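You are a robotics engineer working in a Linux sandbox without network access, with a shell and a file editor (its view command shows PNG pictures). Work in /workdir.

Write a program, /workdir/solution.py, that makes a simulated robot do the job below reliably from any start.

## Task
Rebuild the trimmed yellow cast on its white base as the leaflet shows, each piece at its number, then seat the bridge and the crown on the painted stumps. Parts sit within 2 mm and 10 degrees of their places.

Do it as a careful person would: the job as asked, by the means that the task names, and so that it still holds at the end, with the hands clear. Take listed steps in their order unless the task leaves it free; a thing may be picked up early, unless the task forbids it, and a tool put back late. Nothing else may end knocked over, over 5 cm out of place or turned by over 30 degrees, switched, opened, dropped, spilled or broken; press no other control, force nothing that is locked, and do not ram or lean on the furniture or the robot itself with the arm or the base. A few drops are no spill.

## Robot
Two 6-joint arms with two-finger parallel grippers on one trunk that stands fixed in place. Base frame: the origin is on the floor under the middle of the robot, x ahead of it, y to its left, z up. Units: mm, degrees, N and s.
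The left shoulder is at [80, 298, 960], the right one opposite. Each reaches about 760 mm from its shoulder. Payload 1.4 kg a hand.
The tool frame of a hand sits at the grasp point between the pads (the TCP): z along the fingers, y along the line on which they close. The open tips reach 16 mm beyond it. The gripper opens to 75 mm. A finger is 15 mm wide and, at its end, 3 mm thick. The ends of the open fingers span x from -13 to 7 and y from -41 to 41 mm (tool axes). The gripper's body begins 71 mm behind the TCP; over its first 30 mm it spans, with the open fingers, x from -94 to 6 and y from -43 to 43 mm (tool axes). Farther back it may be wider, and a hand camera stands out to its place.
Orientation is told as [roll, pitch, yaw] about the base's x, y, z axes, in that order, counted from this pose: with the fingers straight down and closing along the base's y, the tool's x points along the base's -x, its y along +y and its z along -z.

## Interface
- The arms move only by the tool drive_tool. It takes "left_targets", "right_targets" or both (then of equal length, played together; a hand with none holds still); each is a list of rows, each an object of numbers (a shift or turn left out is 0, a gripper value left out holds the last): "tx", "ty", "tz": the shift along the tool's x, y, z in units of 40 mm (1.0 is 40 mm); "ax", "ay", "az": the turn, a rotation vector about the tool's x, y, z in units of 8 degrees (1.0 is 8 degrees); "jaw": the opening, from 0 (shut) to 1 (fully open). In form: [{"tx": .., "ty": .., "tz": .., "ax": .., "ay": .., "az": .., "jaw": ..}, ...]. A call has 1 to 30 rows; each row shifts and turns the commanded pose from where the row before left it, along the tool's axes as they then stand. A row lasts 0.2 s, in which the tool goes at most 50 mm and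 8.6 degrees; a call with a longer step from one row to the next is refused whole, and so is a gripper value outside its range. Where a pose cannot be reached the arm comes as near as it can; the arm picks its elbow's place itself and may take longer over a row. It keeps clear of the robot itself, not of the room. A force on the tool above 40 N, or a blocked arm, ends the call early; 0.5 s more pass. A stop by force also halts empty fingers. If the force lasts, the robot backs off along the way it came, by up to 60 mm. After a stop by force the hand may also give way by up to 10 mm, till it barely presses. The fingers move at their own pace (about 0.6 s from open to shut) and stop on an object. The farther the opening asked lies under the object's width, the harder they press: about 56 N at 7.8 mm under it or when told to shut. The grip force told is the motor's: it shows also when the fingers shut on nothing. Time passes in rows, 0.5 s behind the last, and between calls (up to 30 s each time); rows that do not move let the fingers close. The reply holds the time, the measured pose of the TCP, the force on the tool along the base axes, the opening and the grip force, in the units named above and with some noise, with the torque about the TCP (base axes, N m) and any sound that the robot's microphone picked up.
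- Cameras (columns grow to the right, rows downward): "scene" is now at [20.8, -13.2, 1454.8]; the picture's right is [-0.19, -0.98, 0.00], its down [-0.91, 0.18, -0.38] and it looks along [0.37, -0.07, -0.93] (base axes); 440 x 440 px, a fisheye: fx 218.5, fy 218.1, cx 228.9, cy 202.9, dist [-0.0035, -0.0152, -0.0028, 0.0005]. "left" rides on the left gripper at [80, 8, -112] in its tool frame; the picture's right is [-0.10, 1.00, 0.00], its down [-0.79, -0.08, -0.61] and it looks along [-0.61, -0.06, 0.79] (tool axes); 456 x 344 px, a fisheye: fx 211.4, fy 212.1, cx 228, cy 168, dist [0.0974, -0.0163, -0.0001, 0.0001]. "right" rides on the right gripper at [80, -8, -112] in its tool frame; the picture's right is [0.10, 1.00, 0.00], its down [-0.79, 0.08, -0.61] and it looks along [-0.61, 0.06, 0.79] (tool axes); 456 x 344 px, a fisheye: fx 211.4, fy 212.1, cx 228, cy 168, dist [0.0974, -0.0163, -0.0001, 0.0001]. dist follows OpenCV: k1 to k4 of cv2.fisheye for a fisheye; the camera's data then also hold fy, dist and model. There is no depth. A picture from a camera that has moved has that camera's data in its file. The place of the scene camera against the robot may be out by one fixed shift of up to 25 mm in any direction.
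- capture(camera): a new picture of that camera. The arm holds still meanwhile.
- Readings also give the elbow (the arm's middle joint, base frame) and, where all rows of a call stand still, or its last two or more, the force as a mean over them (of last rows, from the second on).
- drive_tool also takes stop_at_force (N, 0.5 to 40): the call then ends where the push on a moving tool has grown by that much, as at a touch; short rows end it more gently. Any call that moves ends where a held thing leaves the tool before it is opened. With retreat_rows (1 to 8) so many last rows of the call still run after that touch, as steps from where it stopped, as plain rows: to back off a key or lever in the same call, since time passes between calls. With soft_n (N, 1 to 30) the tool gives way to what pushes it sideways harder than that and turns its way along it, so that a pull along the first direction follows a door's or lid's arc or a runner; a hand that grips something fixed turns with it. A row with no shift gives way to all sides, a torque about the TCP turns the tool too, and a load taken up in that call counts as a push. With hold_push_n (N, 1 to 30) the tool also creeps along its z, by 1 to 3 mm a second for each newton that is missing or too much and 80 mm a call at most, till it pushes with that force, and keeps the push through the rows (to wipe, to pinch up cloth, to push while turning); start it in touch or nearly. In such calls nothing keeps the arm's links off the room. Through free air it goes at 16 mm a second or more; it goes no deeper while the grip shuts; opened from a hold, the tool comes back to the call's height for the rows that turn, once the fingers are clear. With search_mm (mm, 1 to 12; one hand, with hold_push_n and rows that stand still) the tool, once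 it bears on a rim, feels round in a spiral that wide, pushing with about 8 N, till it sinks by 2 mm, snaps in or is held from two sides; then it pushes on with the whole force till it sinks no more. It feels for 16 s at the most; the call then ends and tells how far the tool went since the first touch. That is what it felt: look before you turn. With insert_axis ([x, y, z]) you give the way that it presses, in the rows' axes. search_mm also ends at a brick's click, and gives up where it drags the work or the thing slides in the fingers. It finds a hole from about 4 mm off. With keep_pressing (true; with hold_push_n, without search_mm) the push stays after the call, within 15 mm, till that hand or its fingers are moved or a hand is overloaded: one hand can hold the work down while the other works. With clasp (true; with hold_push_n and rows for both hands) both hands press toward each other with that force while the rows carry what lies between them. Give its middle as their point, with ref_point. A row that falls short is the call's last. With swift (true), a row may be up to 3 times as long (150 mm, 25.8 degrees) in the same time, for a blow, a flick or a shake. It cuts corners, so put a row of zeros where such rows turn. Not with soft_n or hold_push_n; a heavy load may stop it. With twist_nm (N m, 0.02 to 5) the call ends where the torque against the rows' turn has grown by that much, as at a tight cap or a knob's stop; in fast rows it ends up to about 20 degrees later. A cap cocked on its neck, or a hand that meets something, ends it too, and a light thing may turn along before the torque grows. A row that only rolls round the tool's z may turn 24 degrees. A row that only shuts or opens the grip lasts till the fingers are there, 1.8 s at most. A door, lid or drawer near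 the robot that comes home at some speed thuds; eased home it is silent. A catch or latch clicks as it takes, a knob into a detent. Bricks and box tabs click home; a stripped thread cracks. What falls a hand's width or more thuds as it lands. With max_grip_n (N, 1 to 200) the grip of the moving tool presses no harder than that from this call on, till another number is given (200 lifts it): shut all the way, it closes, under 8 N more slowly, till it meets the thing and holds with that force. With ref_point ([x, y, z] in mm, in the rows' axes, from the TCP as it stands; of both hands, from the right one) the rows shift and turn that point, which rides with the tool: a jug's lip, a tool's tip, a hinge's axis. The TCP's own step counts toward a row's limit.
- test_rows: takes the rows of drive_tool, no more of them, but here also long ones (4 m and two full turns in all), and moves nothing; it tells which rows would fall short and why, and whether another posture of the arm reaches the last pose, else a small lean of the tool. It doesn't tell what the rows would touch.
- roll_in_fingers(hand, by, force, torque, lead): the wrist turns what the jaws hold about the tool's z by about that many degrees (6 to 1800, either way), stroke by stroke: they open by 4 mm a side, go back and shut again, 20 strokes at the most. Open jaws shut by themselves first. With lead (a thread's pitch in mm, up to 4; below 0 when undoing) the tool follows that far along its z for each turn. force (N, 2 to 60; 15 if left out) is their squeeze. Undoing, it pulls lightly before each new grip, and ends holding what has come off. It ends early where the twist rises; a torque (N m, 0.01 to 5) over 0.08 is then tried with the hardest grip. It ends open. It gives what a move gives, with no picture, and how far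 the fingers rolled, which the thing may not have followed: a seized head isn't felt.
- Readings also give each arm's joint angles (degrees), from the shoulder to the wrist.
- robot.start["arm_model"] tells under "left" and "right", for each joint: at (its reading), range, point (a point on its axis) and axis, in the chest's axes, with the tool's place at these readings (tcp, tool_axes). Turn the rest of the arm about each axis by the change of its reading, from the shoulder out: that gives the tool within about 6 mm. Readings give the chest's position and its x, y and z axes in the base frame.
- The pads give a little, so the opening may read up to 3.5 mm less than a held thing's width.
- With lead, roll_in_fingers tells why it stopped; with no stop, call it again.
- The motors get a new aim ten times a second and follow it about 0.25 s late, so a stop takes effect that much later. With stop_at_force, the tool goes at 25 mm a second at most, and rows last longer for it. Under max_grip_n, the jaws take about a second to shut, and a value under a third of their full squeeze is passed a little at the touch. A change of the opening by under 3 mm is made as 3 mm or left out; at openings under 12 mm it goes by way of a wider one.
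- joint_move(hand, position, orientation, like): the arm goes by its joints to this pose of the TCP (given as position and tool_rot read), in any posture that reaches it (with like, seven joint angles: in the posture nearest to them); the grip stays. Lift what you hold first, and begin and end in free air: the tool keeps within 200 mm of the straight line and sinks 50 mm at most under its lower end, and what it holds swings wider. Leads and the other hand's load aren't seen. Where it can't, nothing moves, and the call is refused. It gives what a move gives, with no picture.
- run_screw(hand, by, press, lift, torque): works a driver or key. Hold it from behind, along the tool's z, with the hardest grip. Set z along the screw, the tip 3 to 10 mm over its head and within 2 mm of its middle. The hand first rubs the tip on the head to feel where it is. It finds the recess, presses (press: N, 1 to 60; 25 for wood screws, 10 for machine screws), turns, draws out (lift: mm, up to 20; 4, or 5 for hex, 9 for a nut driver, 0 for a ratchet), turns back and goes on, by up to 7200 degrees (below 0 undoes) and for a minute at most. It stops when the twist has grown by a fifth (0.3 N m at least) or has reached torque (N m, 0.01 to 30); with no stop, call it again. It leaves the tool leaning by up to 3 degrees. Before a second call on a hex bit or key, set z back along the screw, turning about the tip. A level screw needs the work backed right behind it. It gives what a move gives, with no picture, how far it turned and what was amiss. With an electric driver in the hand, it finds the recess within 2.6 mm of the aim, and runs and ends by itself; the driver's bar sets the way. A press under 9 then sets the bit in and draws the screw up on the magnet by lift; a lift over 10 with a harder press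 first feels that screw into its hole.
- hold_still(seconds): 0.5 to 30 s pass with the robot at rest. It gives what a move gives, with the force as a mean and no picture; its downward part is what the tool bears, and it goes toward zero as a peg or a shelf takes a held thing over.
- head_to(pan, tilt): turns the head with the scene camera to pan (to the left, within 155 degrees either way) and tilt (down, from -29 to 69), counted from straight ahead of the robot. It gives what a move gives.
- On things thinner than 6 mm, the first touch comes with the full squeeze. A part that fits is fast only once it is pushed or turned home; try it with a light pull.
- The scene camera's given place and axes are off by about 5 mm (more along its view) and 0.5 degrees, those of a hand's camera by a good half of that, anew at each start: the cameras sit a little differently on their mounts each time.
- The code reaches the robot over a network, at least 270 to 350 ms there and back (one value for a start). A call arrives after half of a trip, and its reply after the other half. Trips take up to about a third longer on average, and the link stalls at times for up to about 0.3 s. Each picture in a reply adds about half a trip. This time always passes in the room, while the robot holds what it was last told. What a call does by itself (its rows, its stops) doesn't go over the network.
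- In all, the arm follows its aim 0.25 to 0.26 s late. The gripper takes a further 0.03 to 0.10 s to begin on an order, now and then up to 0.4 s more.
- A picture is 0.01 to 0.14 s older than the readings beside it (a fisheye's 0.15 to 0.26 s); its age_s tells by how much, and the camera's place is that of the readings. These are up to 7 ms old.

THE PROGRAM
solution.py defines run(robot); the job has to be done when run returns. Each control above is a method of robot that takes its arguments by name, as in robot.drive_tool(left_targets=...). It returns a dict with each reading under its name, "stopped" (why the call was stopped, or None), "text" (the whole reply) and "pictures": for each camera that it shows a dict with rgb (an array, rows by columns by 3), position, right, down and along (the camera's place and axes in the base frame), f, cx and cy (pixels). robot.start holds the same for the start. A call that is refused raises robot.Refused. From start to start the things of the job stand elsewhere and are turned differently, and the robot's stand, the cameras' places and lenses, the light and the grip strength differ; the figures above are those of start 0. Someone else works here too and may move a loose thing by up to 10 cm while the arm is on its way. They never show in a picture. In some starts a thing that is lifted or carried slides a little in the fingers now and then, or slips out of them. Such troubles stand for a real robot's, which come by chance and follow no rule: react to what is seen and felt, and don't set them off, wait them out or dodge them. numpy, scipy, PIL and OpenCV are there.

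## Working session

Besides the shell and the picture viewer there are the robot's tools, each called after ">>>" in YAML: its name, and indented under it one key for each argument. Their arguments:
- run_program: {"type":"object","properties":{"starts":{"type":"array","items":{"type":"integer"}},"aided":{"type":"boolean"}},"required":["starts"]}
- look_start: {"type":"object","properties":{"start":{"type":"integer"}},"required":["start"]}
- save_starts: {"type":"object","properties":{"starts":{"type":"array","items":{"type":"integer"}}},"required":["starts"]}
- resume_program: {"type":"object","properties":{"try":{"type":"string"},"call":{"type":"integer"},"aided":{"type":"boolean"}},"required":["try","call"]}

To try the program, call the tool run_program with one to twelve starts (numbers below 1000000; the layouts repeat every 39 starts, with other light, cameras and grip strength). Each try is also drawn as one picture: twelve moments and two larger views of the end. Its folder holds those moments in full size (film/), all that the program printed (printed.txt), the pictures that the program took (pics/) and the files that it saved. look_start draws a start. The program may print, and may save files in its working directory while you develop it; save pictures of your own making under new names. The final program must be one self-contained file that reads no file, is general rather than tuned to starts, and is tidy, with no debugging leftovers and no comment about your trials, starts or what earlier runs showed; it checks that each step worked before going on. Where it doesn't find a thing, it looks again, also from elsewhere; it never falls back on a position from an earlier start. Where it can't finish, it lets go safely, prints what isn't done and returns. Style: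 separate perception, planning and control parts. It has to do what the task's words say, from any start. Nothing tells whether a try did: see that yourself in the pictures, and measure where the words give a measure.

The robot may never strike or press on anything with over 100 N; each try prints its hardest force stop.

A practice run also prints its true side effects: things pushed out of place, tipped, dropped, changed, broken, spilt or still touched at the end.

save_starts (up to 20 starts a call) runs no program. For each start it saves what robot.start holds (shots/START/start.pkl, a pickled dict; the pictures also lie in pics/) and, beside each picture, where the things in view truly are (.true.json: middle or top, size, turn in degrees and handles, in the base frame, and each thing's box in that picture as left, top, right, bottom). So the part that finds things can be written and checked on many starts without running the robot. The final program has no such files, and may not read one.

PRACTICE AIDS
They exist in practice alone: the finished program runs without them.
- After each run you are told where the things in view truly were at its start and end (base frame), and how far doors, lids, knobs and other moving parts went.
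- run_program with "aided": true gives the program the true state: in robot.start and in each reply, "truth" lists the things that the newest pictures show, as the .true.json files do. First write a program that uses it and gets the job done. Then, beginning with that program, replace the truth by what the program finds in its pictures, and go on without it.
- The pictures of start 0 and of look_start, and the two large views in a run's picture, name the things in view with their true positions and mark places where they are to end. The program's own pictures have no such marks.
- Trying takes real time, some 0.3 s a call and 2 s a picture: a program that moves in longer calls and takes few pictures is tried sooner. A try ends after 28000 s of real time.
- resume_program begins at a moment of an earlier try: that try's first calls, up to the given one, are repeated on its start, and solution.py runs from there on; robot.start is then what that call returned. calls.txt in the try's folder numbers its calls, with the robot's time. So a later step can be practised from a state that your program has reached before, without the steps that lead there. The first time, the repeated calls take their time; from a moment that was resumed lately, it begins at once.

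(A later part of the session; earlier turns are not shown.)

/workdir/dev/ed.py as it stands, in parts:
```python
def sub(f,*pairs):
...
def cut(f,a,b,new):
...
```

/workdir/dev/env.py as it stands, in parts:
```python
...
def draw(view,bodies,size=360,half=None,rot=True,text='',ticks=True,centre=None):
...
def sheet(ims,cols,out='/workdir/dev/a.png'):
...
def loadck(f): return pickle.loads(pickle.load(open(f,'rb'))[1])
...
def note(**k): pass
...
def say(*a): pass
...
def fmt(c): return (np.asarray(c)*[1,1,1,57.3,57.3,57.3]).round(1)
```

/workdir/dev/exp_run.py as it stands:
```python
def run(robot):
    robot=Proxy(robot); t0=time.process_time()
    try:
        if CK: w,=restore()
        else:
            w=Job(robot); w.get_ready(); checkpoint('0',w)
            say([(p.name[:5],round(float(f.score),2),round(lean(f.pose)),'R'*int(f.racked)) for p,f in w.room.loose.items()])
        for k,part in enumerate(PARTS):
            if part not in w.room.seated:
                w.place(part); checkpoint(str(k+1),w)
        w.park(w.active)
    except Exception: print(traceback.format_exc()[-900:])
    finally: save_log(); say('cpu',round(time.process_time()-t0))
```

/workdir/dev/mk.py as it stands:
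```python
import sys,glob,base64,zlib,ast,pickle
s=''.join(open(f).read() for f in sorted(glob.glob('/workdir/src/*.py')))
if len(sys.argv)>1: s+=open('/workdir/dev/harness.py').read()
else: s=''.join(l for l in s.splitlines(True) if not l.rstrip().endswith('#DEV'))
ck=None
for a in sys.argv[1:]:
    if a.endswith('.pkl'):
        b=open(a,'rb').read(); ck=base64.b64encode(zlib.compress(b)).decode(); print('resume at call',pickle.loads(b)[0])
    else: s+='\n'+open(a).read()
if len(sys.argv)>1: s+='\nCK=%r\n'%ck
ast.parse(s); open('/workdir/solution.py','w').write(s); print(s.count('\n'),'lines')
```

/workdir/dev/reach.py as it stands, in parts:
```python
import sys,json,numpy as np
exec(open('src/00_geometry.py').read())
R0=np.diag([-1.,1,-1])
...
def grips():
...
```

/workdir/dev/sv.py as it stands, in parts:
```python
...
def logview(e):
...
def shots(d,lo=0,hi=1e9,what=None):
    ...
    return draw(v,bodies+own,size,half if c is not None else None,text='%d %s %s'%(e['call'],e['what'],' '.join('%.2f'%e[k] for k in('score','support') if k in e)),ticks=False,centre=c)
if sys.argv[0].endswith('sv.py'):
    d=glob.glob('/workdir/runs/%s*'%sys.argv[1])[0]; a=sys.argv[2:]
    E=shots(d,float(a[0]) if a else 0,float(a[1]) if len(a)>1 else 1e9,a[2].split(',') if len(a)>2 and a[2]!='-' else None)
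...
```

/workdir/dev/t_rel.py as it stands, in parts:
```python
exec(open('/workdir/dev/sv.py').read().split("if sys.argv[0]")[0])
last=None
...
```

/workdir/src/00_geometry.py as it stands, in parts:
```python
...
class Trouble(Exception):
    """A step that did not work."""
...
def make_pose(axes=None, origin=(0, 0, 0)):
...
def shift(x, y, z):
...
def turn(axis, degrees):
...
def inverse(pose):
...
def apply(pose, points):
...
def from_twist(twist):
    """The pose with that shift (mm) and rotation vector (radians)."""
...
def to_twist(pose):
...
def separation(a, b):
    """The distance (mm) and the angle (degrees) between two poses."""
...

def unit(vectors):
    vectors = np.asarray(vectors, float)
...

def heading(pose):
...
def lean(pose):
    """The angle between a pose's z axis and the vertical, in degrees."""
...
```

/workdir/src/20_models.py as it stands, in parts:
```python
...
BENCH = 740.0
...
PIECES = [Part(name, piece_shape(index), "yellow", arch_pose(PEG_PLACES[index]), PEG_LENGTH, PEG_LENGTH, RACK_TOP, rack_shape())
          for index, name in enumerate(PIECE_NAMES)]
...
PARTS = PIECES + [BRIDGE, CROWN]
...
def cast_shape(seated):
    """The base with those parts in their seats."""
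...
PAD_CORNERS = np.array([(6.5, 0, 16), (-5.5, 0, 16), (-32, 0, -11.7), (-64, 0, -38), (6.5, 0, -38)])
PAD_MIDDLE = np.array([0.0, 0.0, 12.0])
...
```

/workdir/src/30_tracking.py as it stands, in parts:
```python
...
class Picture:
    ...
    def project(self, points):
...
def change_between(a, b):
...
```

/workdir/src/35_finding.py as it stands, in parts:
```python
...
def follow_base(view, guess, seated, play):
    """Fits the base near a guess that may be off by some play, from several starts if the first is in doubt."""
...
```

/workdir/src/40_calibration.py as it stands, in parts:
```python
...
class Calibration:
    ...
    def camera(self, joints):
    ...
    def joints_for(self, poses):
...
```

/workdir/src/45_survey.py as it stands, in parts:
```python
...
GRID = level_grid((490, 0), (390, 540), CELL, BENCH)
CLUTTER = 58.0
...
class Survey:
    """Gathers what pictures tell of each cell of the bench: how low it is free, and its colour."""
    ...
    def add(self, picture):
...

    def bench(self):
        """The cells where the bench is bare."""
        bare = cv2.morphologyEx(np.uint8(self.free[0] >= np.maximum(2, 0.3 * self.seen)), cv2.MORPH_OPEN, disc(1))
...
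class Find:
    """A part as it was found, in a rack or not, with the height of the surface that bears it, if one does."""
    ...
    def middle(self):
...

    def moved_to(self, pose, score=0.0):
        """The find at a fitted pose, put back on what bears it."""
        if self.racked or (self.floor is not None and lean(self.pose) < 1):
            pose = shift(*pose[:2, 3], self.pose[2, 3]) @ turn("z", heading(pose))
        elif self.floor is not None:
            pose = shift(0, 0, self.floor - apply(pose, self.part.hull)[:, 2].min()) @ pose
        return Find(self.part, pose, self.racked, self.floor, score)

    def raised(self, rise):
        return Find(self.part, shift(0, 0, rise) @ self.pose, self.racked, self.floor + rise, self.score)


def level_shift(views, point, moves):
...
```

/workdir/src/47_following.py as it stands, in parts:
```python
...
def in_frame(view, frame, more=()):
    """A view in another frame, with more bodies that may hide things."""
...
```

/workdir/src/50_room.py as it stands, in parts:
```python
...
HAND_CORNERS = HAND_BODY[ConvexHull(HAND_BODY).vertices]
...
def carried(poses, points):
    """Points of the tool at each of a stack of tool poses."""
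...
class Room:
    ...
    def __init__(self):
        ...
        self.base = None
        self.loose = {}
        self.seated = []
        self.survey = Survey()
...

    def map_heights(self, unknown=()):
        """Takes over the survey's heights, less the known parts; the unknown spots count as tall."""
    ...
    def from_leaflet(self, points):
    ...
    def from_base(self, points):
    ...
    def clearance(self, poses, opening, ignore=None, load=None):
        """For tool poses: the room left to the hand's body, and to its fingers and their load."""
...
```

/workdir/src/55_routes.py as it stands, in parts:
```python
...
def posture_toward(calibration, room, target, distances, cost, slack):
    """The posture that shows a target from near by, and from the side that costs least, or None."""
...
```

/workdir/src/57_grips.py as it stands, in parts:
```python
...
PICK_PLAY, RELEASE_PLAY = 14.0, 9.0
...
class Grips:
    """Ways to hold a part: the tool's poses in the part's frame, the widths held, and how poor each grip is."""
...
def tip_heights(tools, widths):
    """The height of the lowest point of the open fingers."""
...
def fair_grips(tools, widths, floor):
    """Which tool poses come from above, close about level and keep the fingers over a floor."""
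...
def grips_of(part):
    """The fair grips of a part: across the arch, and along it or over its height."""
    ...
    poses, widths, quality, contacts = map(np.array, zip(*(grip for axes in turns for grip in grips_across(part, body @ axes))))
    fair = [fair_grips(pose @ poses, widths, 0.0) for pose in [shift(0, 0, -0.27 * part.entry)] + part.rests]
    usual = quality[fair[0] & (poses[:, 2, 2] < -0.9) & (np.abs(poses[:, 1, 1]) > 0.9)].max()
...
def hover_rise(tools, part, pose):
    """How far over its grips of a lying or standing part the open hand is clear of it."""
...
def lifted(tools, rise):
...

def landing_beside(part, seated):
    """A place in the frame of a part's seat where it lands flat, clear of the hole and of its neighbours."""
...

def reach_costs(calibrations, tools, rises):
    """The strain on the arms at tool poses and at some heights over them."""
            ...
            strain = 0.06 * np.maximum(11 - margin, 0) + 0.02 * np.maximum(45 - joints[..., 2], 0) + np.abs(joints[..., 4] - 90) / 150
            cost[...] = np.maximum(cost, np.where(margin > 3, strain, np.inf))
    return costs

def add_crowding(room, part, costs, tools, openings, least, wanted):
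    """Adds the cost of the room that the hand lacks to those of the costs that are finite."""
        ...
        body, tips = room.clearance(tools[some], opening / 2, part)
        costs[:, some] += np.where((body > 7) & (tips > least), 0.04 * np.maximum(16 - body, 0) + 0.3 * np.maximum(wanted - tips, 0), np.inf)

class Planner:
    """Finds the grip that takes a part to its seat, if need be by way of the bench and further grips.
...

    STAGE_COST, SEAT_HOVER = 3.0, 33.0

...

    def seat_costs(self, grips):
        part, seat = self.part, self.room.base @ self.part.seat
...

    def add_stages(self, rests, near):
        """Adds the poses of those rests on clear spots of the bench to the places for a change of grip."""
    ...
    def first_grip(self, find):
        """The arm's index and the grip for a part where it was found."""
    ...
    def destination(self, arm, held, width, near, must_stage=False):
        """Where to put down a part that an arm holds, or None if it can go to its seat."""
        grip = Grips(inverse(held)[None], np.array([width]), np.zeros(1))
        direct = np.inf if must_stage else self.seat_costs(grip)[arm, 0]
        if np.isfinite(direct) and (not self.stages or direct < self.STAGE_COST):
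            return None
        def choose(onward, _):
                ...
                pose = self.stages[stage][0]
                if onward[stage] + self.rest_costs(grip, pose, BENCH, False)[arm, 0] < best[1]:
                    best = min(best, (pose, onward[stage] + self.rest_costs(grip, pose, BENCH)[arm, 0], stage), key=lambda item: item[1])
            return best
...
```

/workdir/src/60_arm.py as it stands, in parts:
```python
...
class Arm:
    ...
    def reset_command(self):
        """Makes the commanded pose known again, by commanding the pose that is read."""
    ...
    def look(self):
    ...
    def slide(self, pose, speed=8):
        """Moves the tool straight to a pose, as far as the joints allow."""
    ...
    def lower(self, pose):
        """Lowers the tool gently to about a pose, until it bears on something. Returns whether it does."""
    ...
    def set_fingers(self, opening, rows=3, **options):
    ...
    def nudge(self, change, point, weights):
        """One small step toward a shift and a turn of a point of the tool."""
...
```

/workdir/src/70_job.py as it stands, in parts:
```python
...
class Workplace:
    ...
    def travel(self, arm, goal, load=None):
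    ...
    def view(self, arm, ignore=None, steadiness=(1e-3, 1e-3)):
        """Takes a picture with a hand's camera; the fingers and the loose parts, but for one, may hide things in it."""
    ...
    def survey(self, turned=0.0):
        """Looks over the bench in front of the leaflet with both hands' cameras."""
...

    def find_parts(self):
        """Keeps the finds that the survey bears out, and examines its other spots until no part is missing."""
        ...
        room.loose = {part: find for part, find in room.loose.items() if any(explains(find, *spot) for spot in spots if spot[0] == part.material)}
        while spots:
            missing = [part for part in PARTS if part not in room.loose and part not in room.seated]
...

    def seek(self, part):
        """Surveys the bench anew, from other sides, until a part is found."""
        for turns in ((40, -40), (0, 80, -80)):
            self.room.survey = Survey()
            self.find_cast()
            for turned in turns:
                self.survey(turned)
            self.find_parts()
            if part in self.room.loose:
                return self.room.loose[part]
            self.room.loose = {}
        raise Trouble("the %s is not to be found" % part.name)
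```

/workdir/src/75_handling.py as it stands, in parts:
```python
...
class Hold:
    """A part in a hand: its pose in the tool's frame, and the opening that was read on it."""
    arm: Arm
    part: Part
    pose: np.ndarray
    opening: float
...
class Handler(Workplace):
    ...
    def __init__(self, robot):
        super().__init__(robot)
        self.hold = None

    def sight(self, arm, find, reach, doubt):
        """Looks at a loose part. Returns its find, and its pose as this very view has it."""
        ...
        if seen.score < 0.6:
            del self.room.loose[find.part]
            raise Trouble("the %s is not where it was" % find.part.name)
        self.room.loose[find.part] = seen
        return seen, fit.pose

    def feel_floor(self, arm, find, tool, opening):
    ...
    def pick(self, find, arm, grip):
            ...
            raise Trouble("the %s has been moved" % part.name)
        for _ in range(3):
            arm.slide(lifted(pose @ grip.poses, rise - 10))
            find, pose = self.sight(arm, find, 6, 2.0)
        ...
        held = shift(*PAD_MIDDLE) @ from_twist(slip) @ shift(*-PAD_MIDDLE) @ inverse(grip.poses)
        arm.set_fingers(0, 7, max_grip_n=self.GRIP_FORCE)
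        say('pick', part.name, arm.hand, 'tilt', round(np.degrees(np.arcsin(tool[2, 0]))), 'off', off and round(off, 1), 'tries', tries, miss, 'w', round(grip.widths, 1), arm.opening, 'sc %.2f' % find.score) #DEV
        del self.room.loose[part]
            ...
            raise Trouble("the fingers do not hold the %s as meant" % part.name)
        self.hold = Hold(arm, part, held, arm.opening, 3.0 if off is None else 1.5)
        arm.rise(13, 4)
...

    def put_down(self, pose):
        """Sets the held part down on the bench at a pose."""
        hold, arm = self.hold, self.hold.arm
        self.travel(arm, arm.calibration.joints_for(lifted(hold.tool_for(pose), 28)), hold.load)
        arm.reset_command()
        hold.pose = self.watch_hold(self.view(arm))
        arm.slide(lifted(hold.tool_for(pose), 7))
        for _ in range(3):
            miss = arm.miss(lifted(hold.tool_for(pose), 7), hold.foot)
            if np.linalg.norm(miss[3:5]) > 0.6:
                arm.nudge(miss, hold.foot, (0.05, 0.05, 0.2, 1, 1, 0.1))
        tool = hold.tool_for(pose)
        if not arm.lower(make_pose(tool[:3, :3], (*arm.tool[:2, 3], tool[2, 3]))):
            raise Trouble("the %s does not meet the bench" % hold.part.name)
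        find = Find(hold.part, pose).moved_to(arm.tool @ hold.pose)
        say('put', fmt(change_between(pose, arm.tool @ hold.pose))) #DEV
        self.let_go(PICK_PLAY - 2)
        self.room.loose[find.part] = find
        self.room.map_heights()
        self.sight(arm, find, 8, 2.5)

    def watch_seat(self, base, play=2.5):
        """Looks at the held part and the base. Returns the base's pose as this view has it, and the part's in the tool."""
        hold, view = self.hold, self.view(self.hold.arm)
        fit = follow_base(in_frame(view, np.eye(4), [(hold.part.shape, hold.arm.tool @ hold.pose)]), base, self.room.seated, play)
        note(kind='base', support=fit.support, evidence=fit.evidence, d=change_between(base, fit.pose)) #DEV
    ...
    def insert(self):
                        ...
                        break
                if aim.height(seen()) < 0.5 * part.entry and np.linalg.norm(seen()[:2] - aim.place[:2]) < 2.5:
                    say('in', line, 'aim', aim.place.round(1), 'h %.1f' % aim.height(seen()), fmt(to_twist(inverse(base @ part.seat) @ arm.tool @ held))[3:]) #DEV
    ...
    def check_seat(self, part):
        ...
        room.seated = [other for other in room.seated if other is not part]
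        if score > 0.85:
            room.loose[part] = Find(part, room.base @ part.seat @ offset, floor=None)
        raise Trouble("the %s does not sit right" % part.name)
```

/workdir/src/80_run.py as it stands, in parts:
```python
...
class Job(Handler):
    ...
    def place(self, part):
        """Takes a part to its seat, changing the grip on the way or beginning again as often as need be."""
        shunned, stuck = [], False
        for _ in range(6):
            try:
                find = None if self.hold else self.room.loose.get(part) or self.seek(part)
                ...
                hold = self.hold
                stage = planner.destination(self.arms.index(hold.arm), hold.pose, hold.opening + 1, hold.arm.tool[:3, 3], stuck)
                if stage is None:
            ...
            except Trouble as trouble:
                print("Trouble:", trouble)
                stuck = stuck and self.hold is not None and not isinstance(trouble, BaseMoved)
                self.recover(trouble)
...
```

View /workdir/dev/a.png

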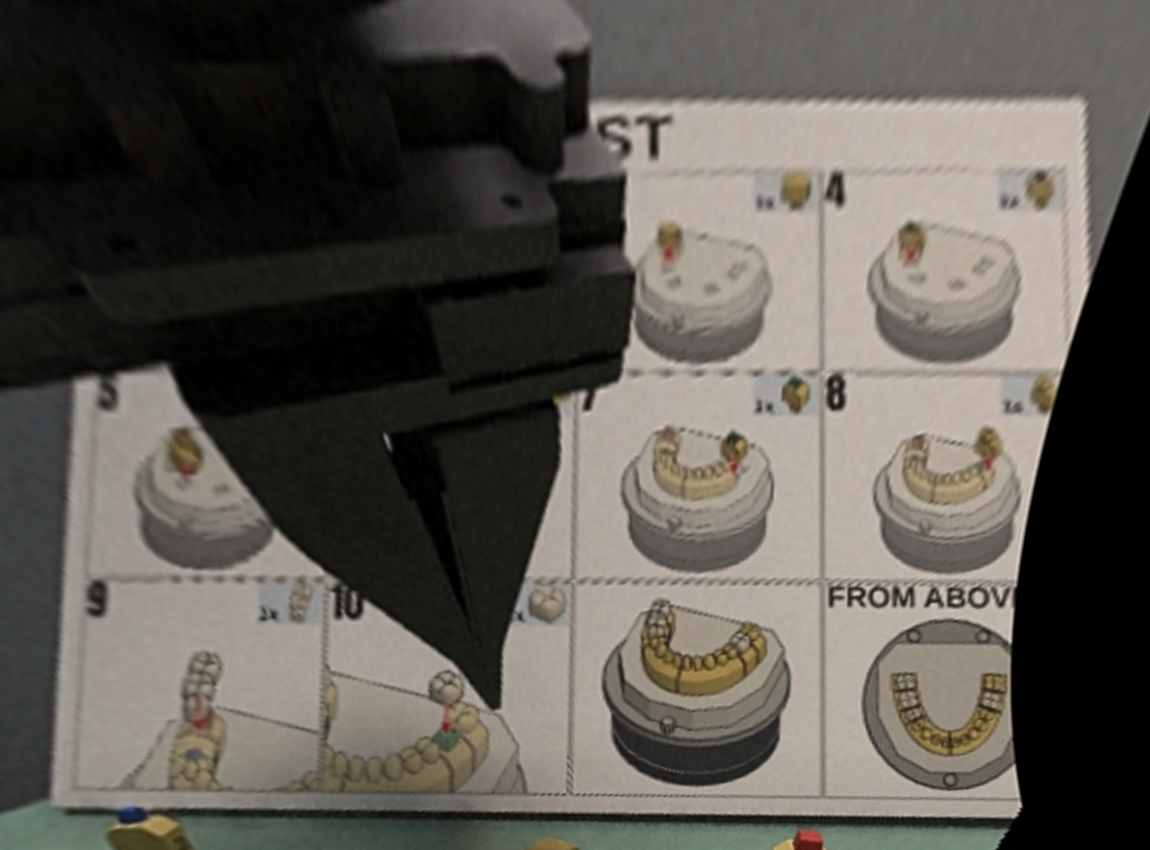

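```bash
cd /workdir && cat > /tmp/e.py <<'E'
exec(open('/workdir/dev/ed.py').read())
# ---- finds snap to rests
cut('45_survey.py','    def moved_to(','    def raised(','''    def moved_to(self, pose, score=0.0):
        """The find at a fitted pose, put back on what bears it."""
        if self.racked or (self.floor is not None and lean(self.pose) < 1):
            pose = shift(*pose[:2, 3], self.pose[2, 3]) @ turn("z", heading(pose))
        elif self.floor is not None:
            rest = max(self.part.rests, key=lambda rest: rest[2, :3] @ pose[2, :3])
            if self.part in PIECES and rest[2, :3] @ pose[2, :3] > np.cos(np.radians(6)):
                pose = turned_to(pose, turn("z", heading(pose @ inverse(rest))) @ rest, self.part.middle)
            pose = shift(0, 0, self.floor - apply(pose, self.part.hull)[:, 2].min()) @ pose
        return Find(self.part, pose, self.racked, self.floor, score)

''')
sub('00_geometry.py','''def unit(vectors):''','''def turned_to(pose, other, point):
    """The pose, turned about a point of its own till it has the other's axes."""
    return make_pose(other[:3, :3], apply(pose, point) - other[:3, :3] @ point)


def unit(vectors):''')
sub('45_survey.py','''    def bench(self):
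        """The cells where''','''    def forget(self, middle, radius):
        """Drops what was seen near a point."""
        near = np.linalg.norm(GRID[..., :2] - middle[:2], axis=2) < radius
        for counts in (self.free, self.wood, self.seen, self.ayes, self.noes):
            counts[..., near] = 0
        self.cleared[near] = CLUTTER

    def bench(self):
        """The cells where''')
# ---- planner
sub('57_grips.py','for pose in [shift(0, 0, -0.27 * part.entry)] + part.rests]','for pose in [shift(0, 0, -0.27 * part.entry), shift(0, 0, 0.3 * part.foot)] + part.rests]')
cut('57_grips.py','    def seat_costs(','    def add_stages(','''    def seat_costs(self, grips, give=0.0):
        """The costs of seating the part; a grip that has been taken already is allowed some give."""
        part, seat = self.part, self.room.base @ self.part.seat
        tools, hover = seat @ grips.poses, self.SEAT_HOVER + part.foot - part.seat[2, 3]
        sight = unit(carried(grips.poses, self.calibrations[0].mount[None, :3, 3] * [1, 0, 1])[:, 0])
        slant, tilt = np.degrees(np.arccos(np.clip([sight[:, 2], -grips.poses[:, 2, 2]], -1, 1)))
        low = carried(tools, PAD_CORNERS)[..., 2].min(-1) - self.room.base[2, 3]
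        costs = (reach_costs(self.calibrations, tools, (0, hover), give) + 0.012 * tilt
                 + 0.05 * np.maximum(np.abs(slant - 36) - 18, 0) + 0.2 * np.maximum(3 - low, 0))
        costs[:, (tilt > 55 + 3 * give) | (slant > 76 + 3 * give) | (low < -0.32 * part.entry - give)] = np.inf
        short = lifted(tools, np.maximum(0.3 * part.entry + give, 1 - low))
        add_crowding(self.room, part, costs, short, grips.widths, -0.6, 1.5, give)
        add_crowding(self.room, part, costs, short, grips.widths + RELEASE_PLAY, 0.5, 1.5, give)
        add_crowding(self.room, part, costs, lifted(tools, hover), grips.widths, 3, 0, give)
        return costs

    def rest_costs(self, grips, pose, floor, thorough=True, give=0.0):
        """The costs of gripping the part, or letting it go, where it rests at a pose."""
        tools = pose @ grips.poses
        costs = np.full((len(self.calibrations), len(tools)), np.inf)
        tips, fair = tip_heights(tools, grips.widths) - floor, fair_grips(tools, grips.widths, floor - give)
        fair[fair] = carried(tools[fair], HAND_CORNERS)[..., 2].min(-1) > BENCH + 7 - 3 * give
        rise = hover_rise(tools[fair], self.part, pose)
        costs[:, fair] = (reach_costs(self.calibrations, tools[fair], (0, rise) if thorough else (rise,), give)
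                          + 0.6 * (1 + tools[fair, 2, 2]))
        if thorough:
            openings = grips.widths + PICK_PLAY
            add_crowding(self.room, self.part, costs, lifted(tools, np.maximum(4 - tips, 0)), openings, 0.5, 3, give)
            add_crowding(self.room, self.part, costs, lifted(tools, 30), openings, 3, 0, give)
        return costs

''')
sub('57_grips.py','def reach_costs(calibrations, tools, rises):','def reach_costs(calibrations, tools, rises, give=0.0):',
 'np.where(margin > 3, strain, np.inf)','np.where(margin > 3 - 2 * give, strain, np.inf)',
 'def add_crowding(room, part, costs, tools, openings, least, wanted):','def add_crowding(room, part, costs, tools, openings, least, wanted, give=0.0):',
 '''        costs[:, some] += np.where((body > 7) & (tips > least), 0.04 * np.maximum(16 - body, 0) + 0.3 * np.maximum(wanted - tips, 0), np.inf)''',
 '''        lack = 0.04 * np.maximum(16 - body, 0) + 0.3 * np.maximum(wanted - tips, 0)
        costs[:, some] += np.where((body > 7 - 3 * give) & (tips > least - 0.5 * give), lack, np.inf)''',
 'self.seat_costs(grip)[arm, 0]','self.seat_costs(grip, self.GIVE)[arm, 0]',
 'self.rest_costs(grip, pose, BENCH, False)[arm, 0]','self.rest_costs(grip, pose, BENCH, False, self.GIVE)[arm, 0]',
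 '''                    best = min(best, (pose, onward[stage] + self.rest_costs(grip, pose, BENCH)[arm, 0], stage), key=lambda item: item[1])''',
 '''                    cost = onward[stage] + self.rest_costs(grip, pose, BENCH, True, self.GIVE)[arm, 0]
                    best = min(best, (pose, cost, stage), key=lambda item: item[1])''',
 'STAGE_COST, SEAT_HOVER = 3.0, 33.0','STAGE_COST, SEAT_HOVER, GIVE = 3.0, 33.0, 1.4',
 '''        if np.isfinite(direct) and (not self.stages or direct < self.STAGE_COST):''','''        if np.isfinite(direct) and (not self.stages or direct < self.STAGE_COST + 1):''',
 '''def landing_beside(''','''def squared(held, grip):
    """A part's pose in the tool's frame as flat pads leave it: off the grip that was meant only along them."""
    pad = shift(*PAD_MIDDLE)
    slip = to_twist(inverse(pad) @ held @ grip @ pad) * [1, 0, 1, 0, 1, 0]
    return pad @ from_twist(slip) @ inverse(grip @ pad)


def landing_beside(''')
# ---- handling
sub('75_handling.py','''    """A part in a hand: its pose in the tool's frame, and the opening that was read on it."""
    arm: Arm
    part: Part
''','''    """A part in a hand: the grip that was meant, its pose in the tool's frame, and the opening that was read on it."""
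    arm: Arm
    part: Part
    grip: np.ndarray
''','''            del self.room.loose[find.part]
            raise Trouble("the %s is not where it was" % find.part.name)
        self.room.loose[find.part] = seen
        return seen, fit.pose
''','''            self.room.lose(find.part, find.middle)
            raise Trouble("the %s is not where it was" % find.part.name)
        self.room.loose[find.part] = seen
        return seen, turned_to(fit.pose, seen.pose, find.part.middle)
''')
cut('75_handling.py','        for _ in range(3):\n            arm.slide(lifted(pose @ grip','        arm.set_fingers(0, 7','''
        def goal():
            tool = pose @ grip.poses
            return turned_to(tool, arm.tool, PAD_MIDDLE) if separation(tool, arm.tool)[1] < 3.5 else tool

        for _ in range(3):
            arm.slide(lifted(goal(), rise - 10))
            find, pose = self.sight(arm, find, 6, 2.0)
            if np.linalg.norm(arm.miss(goal(), PAD_MIDDLE)[:2]) < 3:
                break
        off = self.feel_floor(arm, find, goal(), opening)
        if off is not None:
            find, pose = self.sight(arm, find.raised(off), 6, 0.5)
        arm.slide(goal(), 5)
        closing = unit(arm.tool[:3, 1] * [1, 1, 0])
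        axes = np.array([closing, np.cross(closing, (0, 0, 1)), (0, 0, 1)])
        allowed = np.array([2.0, 1.4, 1.2] if part in PIECES and lean(find.pose) < 1 else [2.0, 1.2, 0.8])
        for tries in range(7):
            find, pose = self.sight(arm, find, 5, 1.5 if off is None else 0.5)
            miss = arm.miss(goal(), PAD_MIDDLE)
            excess = np.abs(axes @ miss[:3] / allowed).max()
            if excess < 1 + 0.15 * tries or tries == 6:
                break
            arm.nudge(miss, PAD_MIDDLE, (1, 1, 1.5, 0.25, 0.25, 0.25))
        if excess > 2.2:
            raise Trouble("the fingers do not get to the %s" % part.name)
        held = squared(inverse(arm.tool) @ pose, grip.poses)
''')
sub('75_handling.py','Hold(arm, part, held,','Hold(arm, part, grip.poses, held,',"'tries', tries, miss, 'w'","'tries', tries, (axes@miss[:3]).round(1), 'w'")
cut('75_handling.py','    def put_down(','    def watch_seat(','''    def put_down(self, pose):
        """Sets the held part on the bench at a pose, and takes the hand's weight off it before letting go."""
        hold, arm = self.hold, self.hold.arm
        self.travel(arm, arm.calibration.joints_for(lifted(hold.tool_for(pose), 28)), hold.load)
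        arm.reset_command()
        self.watch_hold(self.view(arm))
        hold.pose = squared(hold.pose, hold.grip)
        arm.slide(lifted(hold.tool_for(pose), 7))
        if not arm.lower(hold.tool_for(shift(*(arm.tool @ hold.pose - pose)[:2, 3], 0) @ pose)):
            raise Trouble("the %s does not meet the bench" % hold.part.name)
        point = hold.load[apply(arm.tool, hold.load)[:, 2].argmin()]
        free = lifted(turned_to(arm.tool, hold.tool_for(pose), point), 1.3)
        for tries in range(6):
            miss = arm.miss(free, point)
            if abs(miss[2]) < 0.9 + 0.1 * tries and np.linalg.norm(miss[3:5]) < 0.6 + 0.1 * tries:
                break
            arm.nudge(miss, point, (0.1, 0.1, 1, 1, 1, 0.1))
        find = Find(hold.part, pose).moved_to(arm.tool @ hold.pose)
        say('put', round(lean(pose)), tries, fmt(change_between(pose, arm.tool @ hold.pose)), miss[2].round(1)); self.watch_hold(self.view(arm)) #DEV
        self.let_go(PICK_PLAY - 2)
        self.room.loose[find.part] = find
        self.room.map_heights()
        self.sight(arm, find, 8, 2.5)

''')
sub('75_handling.py','''                if aim.height(seen()) < 0.5 * part.entry and np.linalg.norm(seen()[:2] - aim.place[:2]) < 2.5:''',
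'''                tips = apply(inverse(base) @ arm.tool, PAD_CORNERS)[:, 2].min()
                deep = aim.height(seen()) < (0.5 if tips > 2 else 0.65) * part.entry
                if deep and np.linalg.norm(seen()[:2] - aim.place[:2]) < 2.5:''',
'''        if score > 0.85:
            room.loose[part] = Find(part, room.base @ part.seat @ offset, floor=None)
''','''        room.lose(part, (room.base @ part.seat)[:3, 3])
        if score > 0.85:
            room.loose[part] = Find(part, room.base @ part.seat @ offset, floor=None)
''')
sub('50_room.py','''        self.loose = {}
''','''        self.loose, self.last_seen = {}, {}
''','''    def map_heights(self''','''    def lose(self, part, point):
        """Notes that a part is no longer known to lie anywhere, and where it last was."""
        self.loose.pop(part, None)
        self.last_seen[part] = point

    def map_heights(self''')
# ---- seeking
cut('70_job.py','    def find_parts(','        while spots:','''    def survey_around(self, point, radius):
        """Looks at the bench around a point from several sides, in place of what was known of it."""
        pictures = []
        for arm in sorted(self.arms, key=lambda arm: arm is not self.active):
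            arm.jaw = 0.0
            for _ in range(3):
                sides = [unit(picture.camera[:3, 3] - point) for picture in pictures]
                joints = posture_toward(arm.calibration, self.room, point, (190, 230, 270), lambda d: (
                    2 * np.abs(d[..., 2] - 0.85) + sum(6 * np.maximum(d @ side - 0.75, 0) for side in sides)), 30)
                if joints is not None and len(pictures) < 5:
                    self.travel(arm, joints)
                    pictures.append(arm.look())
        self.room.survey.forget(point, radius)
        for picture in pictures:
            self.room.survey.add(picture)

    def find_parts(self, middle=np.zeros(3), radius=np.inf):
        """Within a radius: keeps the finds that the survey bears out, and examines its other spots for missing parts."""
        def explains(find, material, spot):
            reach = np.linalg.norm(apply(find.pose, find.part.hull)[:, :2] - spot[:2], axis=1).min()
            return reach < (14 if material == find.part.material else 20 * (material == "porcelain"))

        def within(point, border):
            return np.linalg.norm((point - middle)[:2]) < radius - border

        room = self.room
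        spots = [(material, spot) for material in ("yellow", "porcelain") for spot in room.survey.spots(material)
                 if within(spot, 0) and room.from_base(spot) > -2 and room.from_leaflet(spot) + room.leaflet_doubt > 8]
        note(kind='spots',spots=list(spots)) #DEV
        for part, find in list(room.loose.items()):
            if within(find.middle, 15) and not any(explains(find, *spot) for spot in spots if spot[0] == part.material):
                room.lose(part, find.middle)
''')
cut('70_job.py','    def seek(',None,'''    def seek(self, part):
        """Looks for a part near where it last was, then surveys the bench anew and from other sides."""
        if part in self.room.last_seen:
            point = np.r_[self.room.last_seen.pop(part)[:2], BENCH]
            self.survey_around(point, 135)
            self.find_parts(point, 135)
        for turns in ((40, -40), (0, 80, -80)):
            if part not in self.room.loose:
                say('survey anew') #DEV
                self.room.survey = Survey()
                self.find_cast()
                for turned in turns:
                    self.survey(turned)
                self.find_parts()
        if part not in self.room.loose:
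            raise Trouble("the %s is not to be found" % part.name)
        return self.room.loose[part]
''')
sub('80_run.py','''                self.hold = None
''','''                self.hold = None
                self.room.lose(hold.part, arm.tool[:3, 3])
''','''        shunned, stuck = [], False
        for _ in range(6):
''','''        shunned, stuck = [], False
        for _ in range(12):
''','hold.pose, hold.opening + 1, hold.arm.tool[:3, 3], stuck)','squared(hold.pose, hold.grip), hold.opening + 1, hold.arm.tool[:3, 3], stuck)',
'print("Trouble:", trouble)','print("Trouble:", trouble)\n                say() #DEV')
E
python /tmp/e.py && cat > dev/t_plan.py <<'E'
exec(open('/workdir/dev/env.py').read())
w,=loadck(sys.argv[1]); room=w.room; cals=[a.calibration for a in w.arms]
for p in PARTS:
    if p in room.seated: continue
    if p not in room.loose: room.seated.append(p); continue
    grips_of(p); f=room.loose[p]; t=time.time(); row=p.name
    try:
      for it in range(3):
        pl=Planner(p,room,cals); i,g=pl.first_grip(f); T=f.pose@g.poses; del room.loose[p]
        d=pl.destination(i,inverse(g.poses),g.widths,T[:3,3]); row+=' | arm%d tilt %d c%.1f w%.0f pad %s'%(i,np.degrees(np.arcsin(T[2,0])),g.costs,g.widths,apply(g.poses,PAD_MIDDLE).round())
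        if d is None: row+=' seat tilt %d c%.1f'%(np.degrees(np.arcsin(g.poses[2,0])),pl.seat_costs(Grips(g.poses[None],np.array([g.widths]),np.zeros(1)))[i,0]); break
        row+=' stage %s lean %d tilt %d'%(d[:2,3].round(),lean(d),np.degrees(np.arcsin((d@g.poses)[2,0]))); f=room.loose[p]=Find(p,d)
    except Trouble as e: row+=str(e)
    room.seated.append(p); print(' '.join(row.split()),'%.1fs'%(time.time()-t))
E
python dev/t_plan.py runs/026_start4/ck_0.pkl; sed -i 's/^w,=loadck(sys.argv\[1\]); room=w.room;/w,=loadck(sys.argv[1]); room=w.room; room.survey.__dict__.setdefault("cleared",np.full(GRID.shape[:2],CLUTTER));/' dev/t_plan.py; python dev/t_plan.py runs/023_start2/ck_0.pkl
```

```text
red die | arm0 tilt -37 c0.4 w10 pad [ 0. 2. 11.] seat tilt -37 c1.2 0.1s
gap piece | arm0 tilt -22 c0.0 w11 pad [-0. 4. 3.] stage [445. 3.] lean 0 tilt -22 | arm0 tilt 0 c0.1 w14 pad [0. 0. 7.] seat tilt 0 c0.5 0.7s
blue die | arm0 tilt -14 c0.4 w14 pad [2. 0. 9.] seat tilt -14 c0.7 0.1s
short front piece | arm0 tilt 0 c0.3 w15 pad [3. 1. 7.] seat tilt 0 c0.0 0.2s
long front piece | arm1 tilt -7 c1.3 w15 pad [-5. 1. 10.] stage [443. 4.] lean 0 tilt -7 | arm0 tilt 0 c0.6 w15 pad [3. 1. 7.] seat tilt 0 c0.2 0.9s
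green die | arm1 tilt 0 c-0.1 w14 pad [3. 0. 0.] stage [358. 21.] lean 0 tilt 0 | arm0 tilt -7 c0.5 w14 pad [2. 0. 8.] seat tilt -7 c0.4 0.8s
molar piece | arm1 tilt -7 c0.2 w14 pad [-2. 0. 5.] stage [366. 15.] lean 89 tilt -8 | arm0 tilt -44 c1.4 w14 pad [-5. 0. 8.] stage [448. 3.] lean 0 tilt 45 | arm0 tilt -14 c0.6 w14 pad [2. 0. 9.] seat tilt -14 c0.4 5.6s
bridge | arm0 tilt 7 c-0.1 w10 pad [-1. 0. 5.] seat tilt 7 c0.1 0.5s
crown | arm0 tilt -29 c0.9 w10 pad [0. 0. 9.] seat tilt -29 c0.8 0.1s
red die | arm0 tilt 0 c0.1 w10 pad [ 0. -0. 7.] seat tilt 0 c0.0 0.1s
gap piece | arm0 tilt 7 c0.3 w14 pad [0. 0. 8.] seat tilt 7 c0.7 0.2s
blue die | arm0 tilt -22 c0.7 w14 pad [ 3. 0. 10.] seat tilt -22 c0.6 0.1s
short front piece | arm0 tilt -7 c0.4 w15 pad [3. 1. 8.] seat tilt -7 c0.1 0.3s
long front piece | arm1 tilt -7 c0.8 w15 pad [9. 2. 7.] seat tilt -7 c0.3 0.3s
green die | arm0 tilt 0 c0.3 w14 pad [2. 0. 7.] seat tilt 0 c0.3 0.3s
molar piece | arm0 tilt 7 c-0.0 w14 pad [1. 0. 8.] stage [359. -46.] lean 90 tilt 6 | arm1 tilt -45 c0.7 w14 pad [4. 0. 5.] stage [325. -87.] lean 0 tilt 45 | arm0 tilt 0 c0.3 w14 pad [1. 0. 7.] seat tilt 0 c0.5 6.3s
bridge | arm0 tilt 0 c0.2 w10 pad [-1. 0. 5.] seat tilt 0 c0.0 0.8s
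crown | arm1 tilt -22 c0.2 w10 pad [1. 0. 7.] seat tilt -22 c0.3 0.2s
```

```bash
cd /workdir && cat > /tmp/t.py <<'E'
exec(open('/workdir/dev/env.py').read())
w,=loadck('runs/023_start2/ck_0.pkl'); room=w.room; room.survey.cleared=np.full(GRID.shape[:2],CLUTTER); cals=[a.calibration for a in w.arms]
part=PIECES[6]; room.seated=PIECES[:6]; f=room.loose[part]; room.loose={part:f}
pl=Planner(part,room,cals); G=pl.grips
fair=fair_grips(f.pose@G.poses,G.widths,BENCH)&(G.poses[:,2,2]<-.55); print(fair.sum())
for k in np.flatnonzero(fair)[:14]:
    g=G.poses[k]; T=(room.base@part.seat@g)[None]; low=carried(T,PAD_CORNERS)[...,2].min()-room.base[2,3]; s=max(3,1-low)
    print('%.1f tilt %d'%(G.costs[k],np.degrees(np.arcsin(g[2,0]))),apply(g,PAD_MIDDLE).round(),'low %.1f'%low,reach_costs(cals,T,(0,43)).ravel().round(1),np.ravel(room.clearance(lifted(T,s),14,part)).round(1),pl.finish[:,k].round(1),cals[0].joints_for(T[0]).round())
E
python /tmp/t.py; python dev/mk.py dev/exp_run.py runs/026_start4/ck_2.pkl; sed -i 's/        if CK: w,=restore()/        if CK: w,=restore(); w.room.__dict__.setdefault("last_seen",{})/' dev/exp_run.py;  python dev/mk.py dev/exp_run.py runs/026_start4/ck_2.pkl
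```

```text
44
0.4 tilt 37 [4. 0. 2.] low -4.5 [inf inf] [7.8 0.3] [inf inf] [22. 88. 13. 96. 57. 56.]
0.4 tilt 37 [4. 0. 3.] low -3.5 [inf inf] [7.8 0.3] [inf inf] [22. 88. 13. 96. 57. 56.]
0.4 tilt 37 [4. 0. 4.] low -2.5 [inf inf] [7.8 0.3] [inf inf] [22. 88. 13. 96. 57. 56.]
0.5 tilt 37 [4. 0. 5.] low -1.5 [inf inf] [8.  0.7] [inf inf] [22. 87. 13. 97. 57. 56.]
0.6 tilt 37 [4. 0. 6.] low -0.5 [inf inf] [8.5 1.4] [inf inf] [22. 87. 13. 97. 57. 56.]
1.7 tilt 37 [ 4.  0. 10.] low 3.5 [inf inf] [10.5  2.5] [inf inf] [22. 87. 13. 97. 57. 56.]
2.2 tilt 37 [ 4.  0. 11.] low 4.5 [inf inf] [11.   3.2] [inf inf] [22. 87. 13. 97. 57. 56.]
0.6 tilt 37 [5. 0. 4.] low -2.5 [inf inf] [6.9 0.3] [inf inf] [22. 88. 13. 97. 57. 55.]
2.0 tilt 37 [ 5.  0. 10.] low 3.5 [inf inf] [9.7 2.8] [inf inf] [22. 87. 13. 97. 57. 55.]
2.5 tilt 37 [ 6.  0. 10.] low 3.5 [inf inf] [8.8 3.4] [inf inf] [22. 87. 13. 97. 57. 55.]
0.6 tilt 45 [4. 0. 2.] low -7.9 [inf inf] [-24.6   1.8] [inf inf] [ 21.  90.  13. 100.  52.  51.]
0.5 tilt 45 [4. 0. 3.] low -6.9 [inf inf] [-24.6   1.8] [inf inf] [ 21.  90.  13. 100.  52.  51.]
0.6 tilt 45 [4. 0. 4.] low -5.9 [inf inf] [-24.6   1.8] [inf inf] [ 21.  90.  13. 100.  52.  51.]
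0.7 tilt 45 [4. 0. 5.] low -4.9 [inf inf] [-24.6   1.8] [inf inf] [ 21.  90.  13. 100.  52.  51.]
resume at call 217
2579 lines
resume at call 217
2579 lines
```

>>> resume_program:
  try: "026_start4"
  call: 217
  aided: true

```text
start 4: the program ran to its end; ended at 3913 s after 1425 calls; force stops 0; side effects: none; picture: runs/027_start4/film.png
truly, at the start (base frame, mm): white cast base middle [463.0, 97.0, 767.0], turned -54.0 degrees; red die middle [631.0, 73.0, 754.0], turned -141.0 degrees; gap piece middle [580.0, 115.0, 751.0], turned -67.0 degrees; short front piece middle [364.0, 153.0, 760.0], turned -43.0 degrees; long front piece middle [509.0, -133.0, 755.0], turned -120.0 degrees; green die middle [328.0, 43.0, 754.0], turned 167.0 degrees; molar piece middle [557.0, -181.0, 745.0], turned -16.0 degrees; porcelain bridge middle [414.0, 210.0, 766.0], turned -43.0 degrees; wooden die rack middle [363.0, 152.0, 753.0], turned -43.0 degrees; cast leaflet middle [671.0, 234.0, 873.0], turned -38.0 degrees; wooden die rack middle [528.0, -25.0, 753.0], turned -50.0 degrees
truly, at the end (base frame, mm): white cast base middle [463.0, 97.0, 767.0], turned -54.0 degrees; red die middle [458.0, 126.0, 798.0], turned -140.0 degrees; gap piece middle [451.0, 118.0, 795.0], turned -130.0 degrees; blue die middle [445.0, 111.0, 798.0], turned -125.0 degrees; short front piece middle [441.0, 95.0, 799.0], turned -91.0 degrees; green die middle [328.0, 43.0, 754.0], turned 167.0 degrees; molar piece middle [557.0, -181.0, 745.0], turned -16.0 degrees; porcelain bridge middle [413.0, 210.0, 766.0], turned -41.0 degrees; porcelain crown middle [557.0, 0.0, 766.0], turned -50.0 degrees; blue polishing lens middle [650.0, -6.0,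 764.0], turned -45.0 degrees; black sanding drum middle [669.0, -25.0, 767.0], turned -45.0 degrees; wooden die rack middle [528.0, -25.0, 753.0], turned -50.0 degrees; green polishing cone middle [688.0, -44.0, 770.0], turned -45.0 degrees; blue drying rack middle [688.0, -45.0, 749.0], turned -45.0 degrees; white felt wheel middle [707.0, -64.0, 763.0], turned -45.0 degrees; bur stand middle [603.0, -130.0, 751.0], turned -45.0 degrees
229 pick blue die left tilt -15 off None tries 2 [-0. -0.5 0.4] w 14.0 13.1 sc 1.38
248 in  [2.4 -5.1 9.2] [1.1 -0.5 3.9] P[0.9 -0.3 -1.1] P[0.9 -0.3 -1.2] aim [0.5 -0.1 9.1] h -0.2 [0.2 0.8 0.3]
253 check [-0.1 0.1 0.3 -5.8 -0.1 -2.4] 1.29
CK 3 253
264 pick short front piece left tilt 0 off 1.0 tries 0 [0.7 1.3 -0.] w 15.1 15.0 sc 1.28
282 in  [3.3 -3. 13.5] [-1.3 -0.9 6.6] P[-1.8 -0.5 3.3] P[-2. -0.3 3.] aim [-0.9 0.1 11.3] h 0.7 [-0.3 1.7 -2.1]
287 check [0.1 -1.2 2. 2.2 -0.9 -2.8] 1.19
289 check [0.7 -1.4 1.8 0.6 -0.1 -1.2] 1.18
302 check [0.4 -0.7 1.7 -5. 0.5 -2.8] 1.2
304 check [0.6 -0.6 2. -0.8 0. -1.5] 1.21
Trouble: the short front piece does not sit right
304
Trouble: the short front piece is not where it was
316
329 survey anew
381 survey anew
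Trouble: the short front piece is not to be found
458
459 survey anew
511 survey anew
Trouble: the short front piece is not to be found
588
589 survey anew
641 survey anew
Trouble: the short front piece is not to be found
718
719 survey anew
773 survey anew
Trouble: the short front piece is not to be found
850
851 survey anew
903 survey anew
Trouble: the short front piece is not to be found
980
981 survey anew
1035 survey anew
Trouble: the short front piece is not to be found
1113
1114 survey anew
1171 survey anew
Trouble: the short front piece is not to be found
1248
1249 survey anew
1301 survey anew
Trouble: the short front piece is not to be found
1378
1379 survey anew
1434 survey anew
Trouble: the short front piece is not to be found
1511
1512 survey anew
1564 survey anew
Trouble: the short front piece is not to be found
1641
Traceback (most recent call last):
  File "solution.py", line 2574, in run
    w.place(part); checkpoint(str(k+1),w)
    ~~~~~~~^^^^^^
  File "solution.py", line 2530, in place
    raise Trouble("the %s could not be seated" % part.name)
<run_path>.Trouble: the short front piece could not be seated

1642 cpu 149
```

```bash
cd /workdir && python dev/tr.py 027_start4 225 318 held,check,sight | tail -22 | cut -c1-170; python dev/sv.py 027_start4 250 318 check,sight 10 42; python - <<'E'
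exec(open('/workdir/dev/env.py').read())
for p in PARTS: print(p.name,p.middle.round(2),(794+p.seat[2,3]+p.middle[2]).round(2))
E
```

```text
253 check blue d est [-0. 0.5 0.3] true [-0.6 -0.8 -0. ] base err [1.1 1.8 0. 0. 0. 0.3] tilt 6 0 1.29
256 sight short err [-1.6 2. 5.7] tilt 1 0 1.23
258 sight short err [-0.9 0.4 2.5] tilt 0 0 1.20
261 sight short err [0.3 1.2 2.6] tilt 1 0 1.30
263 sight short err [0.2 1.5 3.1] tilt 0 0 1.28
267 held short err [-0.4 1.8 2.5] tilt 1 1 1.30
270 held short est [ 3.7 -5.3 45.6] true [ 4.5 -5.6 42.6] base err [ 1.5 3. 0.1 -0.4 -0.2 0.4] tilt 2 1 1.35
272 held short est [ 3.6 -3.8 22.5] true [ 4.5 -3.6 19.6] base err [ 1.9 3.1 0.3 -0.4 -0.5 0.5] tilt 1 2 1.34
274 held short est [ 3.2 -3.5 15.3] true [ 3.5 -3.6 12.6] base err [ 1.9 3.4 0.4 -0.6 -0.3 0.6] tilt 1 2 1.33
276 held short est [ 3.2 -3. 13.5] true [ 4.6 -2.6 10.6] base err [ 1.5 2.8 -0.6 -0.3 -0.5 0.6] tilt 1 2 1.28
278 held short est [-1. -0.8 6.5] true [-0.4 -0.6 3.6] base err [ 1.5 2.9 0.3 0. -0.6 0.6] tilt 1 2 1.04
280 held short est [-1.4 -0.4 3.3] true [-0.4 -0.6 0.6] base err [ 1.1 2.1 -0.2 -0.2 -0.6 0.6] tilt 1 2 1.00
282 held short est [-1.5 -0.3 3. ] true [-0.4 -0.6 0.6] base err [ 0.8 1.6 -1. -0.3 -0.5 0.6] tilt 1 1 1.06
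287 check short est [ 0.1 -1.5 2. ] true [-0.4 -0.6 -0.4] base err [1.1 1.8 0. 0. 0. 0.3] tilt 2 0 1.19
289 check short est [ 0.7 -1.4 1.8] true [-0.4 -0.6 -0.4] base err [1.1 1.8 0. 0. 0. 0.3] tilt 1 0 1.18
302 check short est [ 0.5 -0.2 1.6] true [-0.4 -0.6 -0.4] base err [1.1 1.8 0. 0. 0. 0.3] tilt 5 0 1.20
304 check short est [ 0.6 -0.5 1.9] true [-0.4 -0.6 -0.4] base err [1.1 1.8 0. 0. 0. 0.3] tilt 1 0 1.21
308 sight short err [1.2 2.9 3.7] tilt 3 0 0.83
310 sight short err [1.4 9.1 8.1] tilt 6 0 0.74
312 sight short err [2.1 7.5 7.7] tilt 13 0 0.77
314 sight short err [1.4 5. 5.1] tilt 17 0 0.80
316 sight short err [ 5.4 12.1 3. ] tilt 17 0 0.58
red die [0.16 0.11 4.05] 798.05
gap piece [-0.02  0.19  1.35] 795.35
blue die [0.12 0.14 4.05] 798.05
short front piece [0.33 1.21 5.45] 799.45
long front piece [-0.54  2.06  5.45] 799.45
green die [0.02 0.19 4.05] 798.05
molar piece [-0.16  0.11  5.3 ] 799.3
bridge [-1.33  0.41  3.9 ] 811.2
crown [ 0.  -0.   3.8] 811.1
```

View /workdir/dev/a.png

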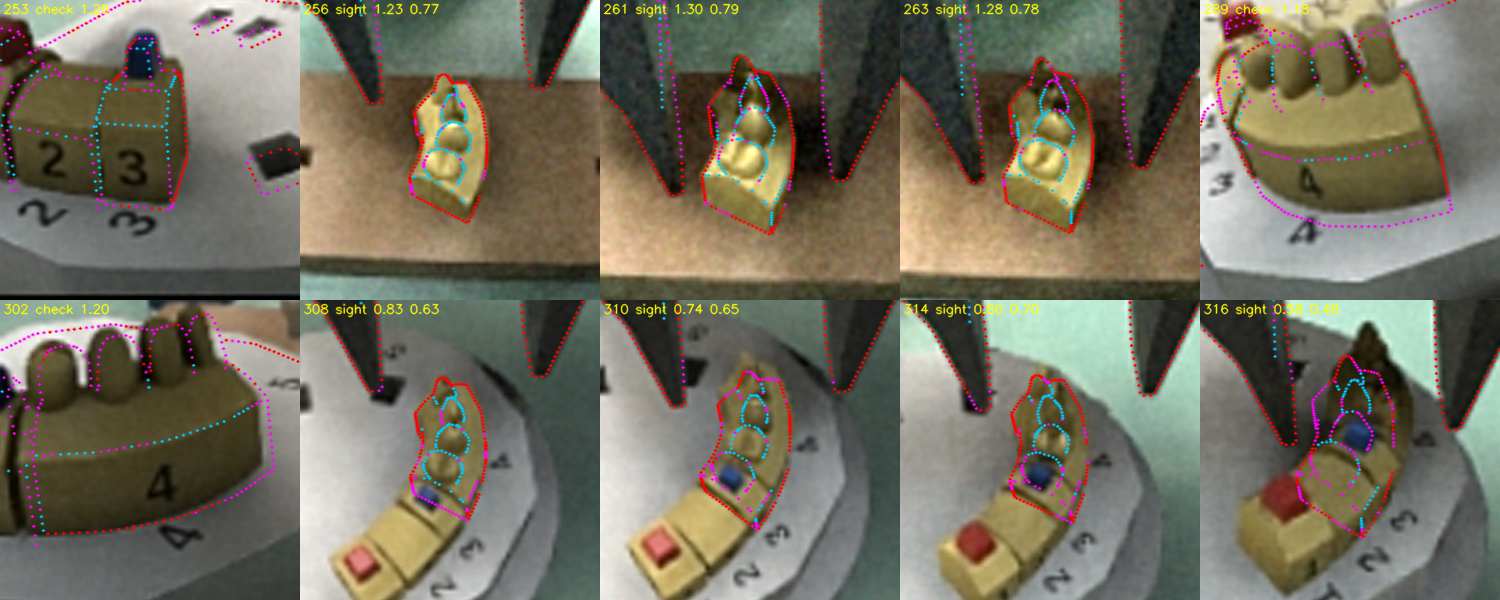

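```bash
cd /workdir && cat > dev/t_chk.py <<'E'
exec(open('/workdir/dev/sv.py').read().split("if sys.argv[0]")[0])
ims=[]
for e in shots(glob.glob('runs/%s*'%sys.argv[1])[0],float(sys.argv[2]),float(sys.argv[3]),['check']):
    v=logview(e); part=e['parts'][0][0]; others=[p for p in e['seated'] if p is not part]
    fit=follow_base(in_frame(v,np.eye(4),[(part.shape,e['cast']@part.seat)]),e['cast'],others,3.5)
    bodies=[(part.shape,fit.pose@part.seat),(cast_shape(tuple(others)),fit.pose)]; v.others=v.others+bodies
    ims.append(draw(v,bodies,700,float(sys.argv[4]),text='%d %.2f %s'%(e['call'],fit.support,fmt(change_between(e['cast'],fit.pose))),ticks=True,centre=v.picture.project(apply(fit.pose@part.seat,part.middle+[0,0,4]))))
sheet(ims[:4],2)
E
python dev/t_chk.py 027_start4 280 305 52
```

```text
(no output)
```

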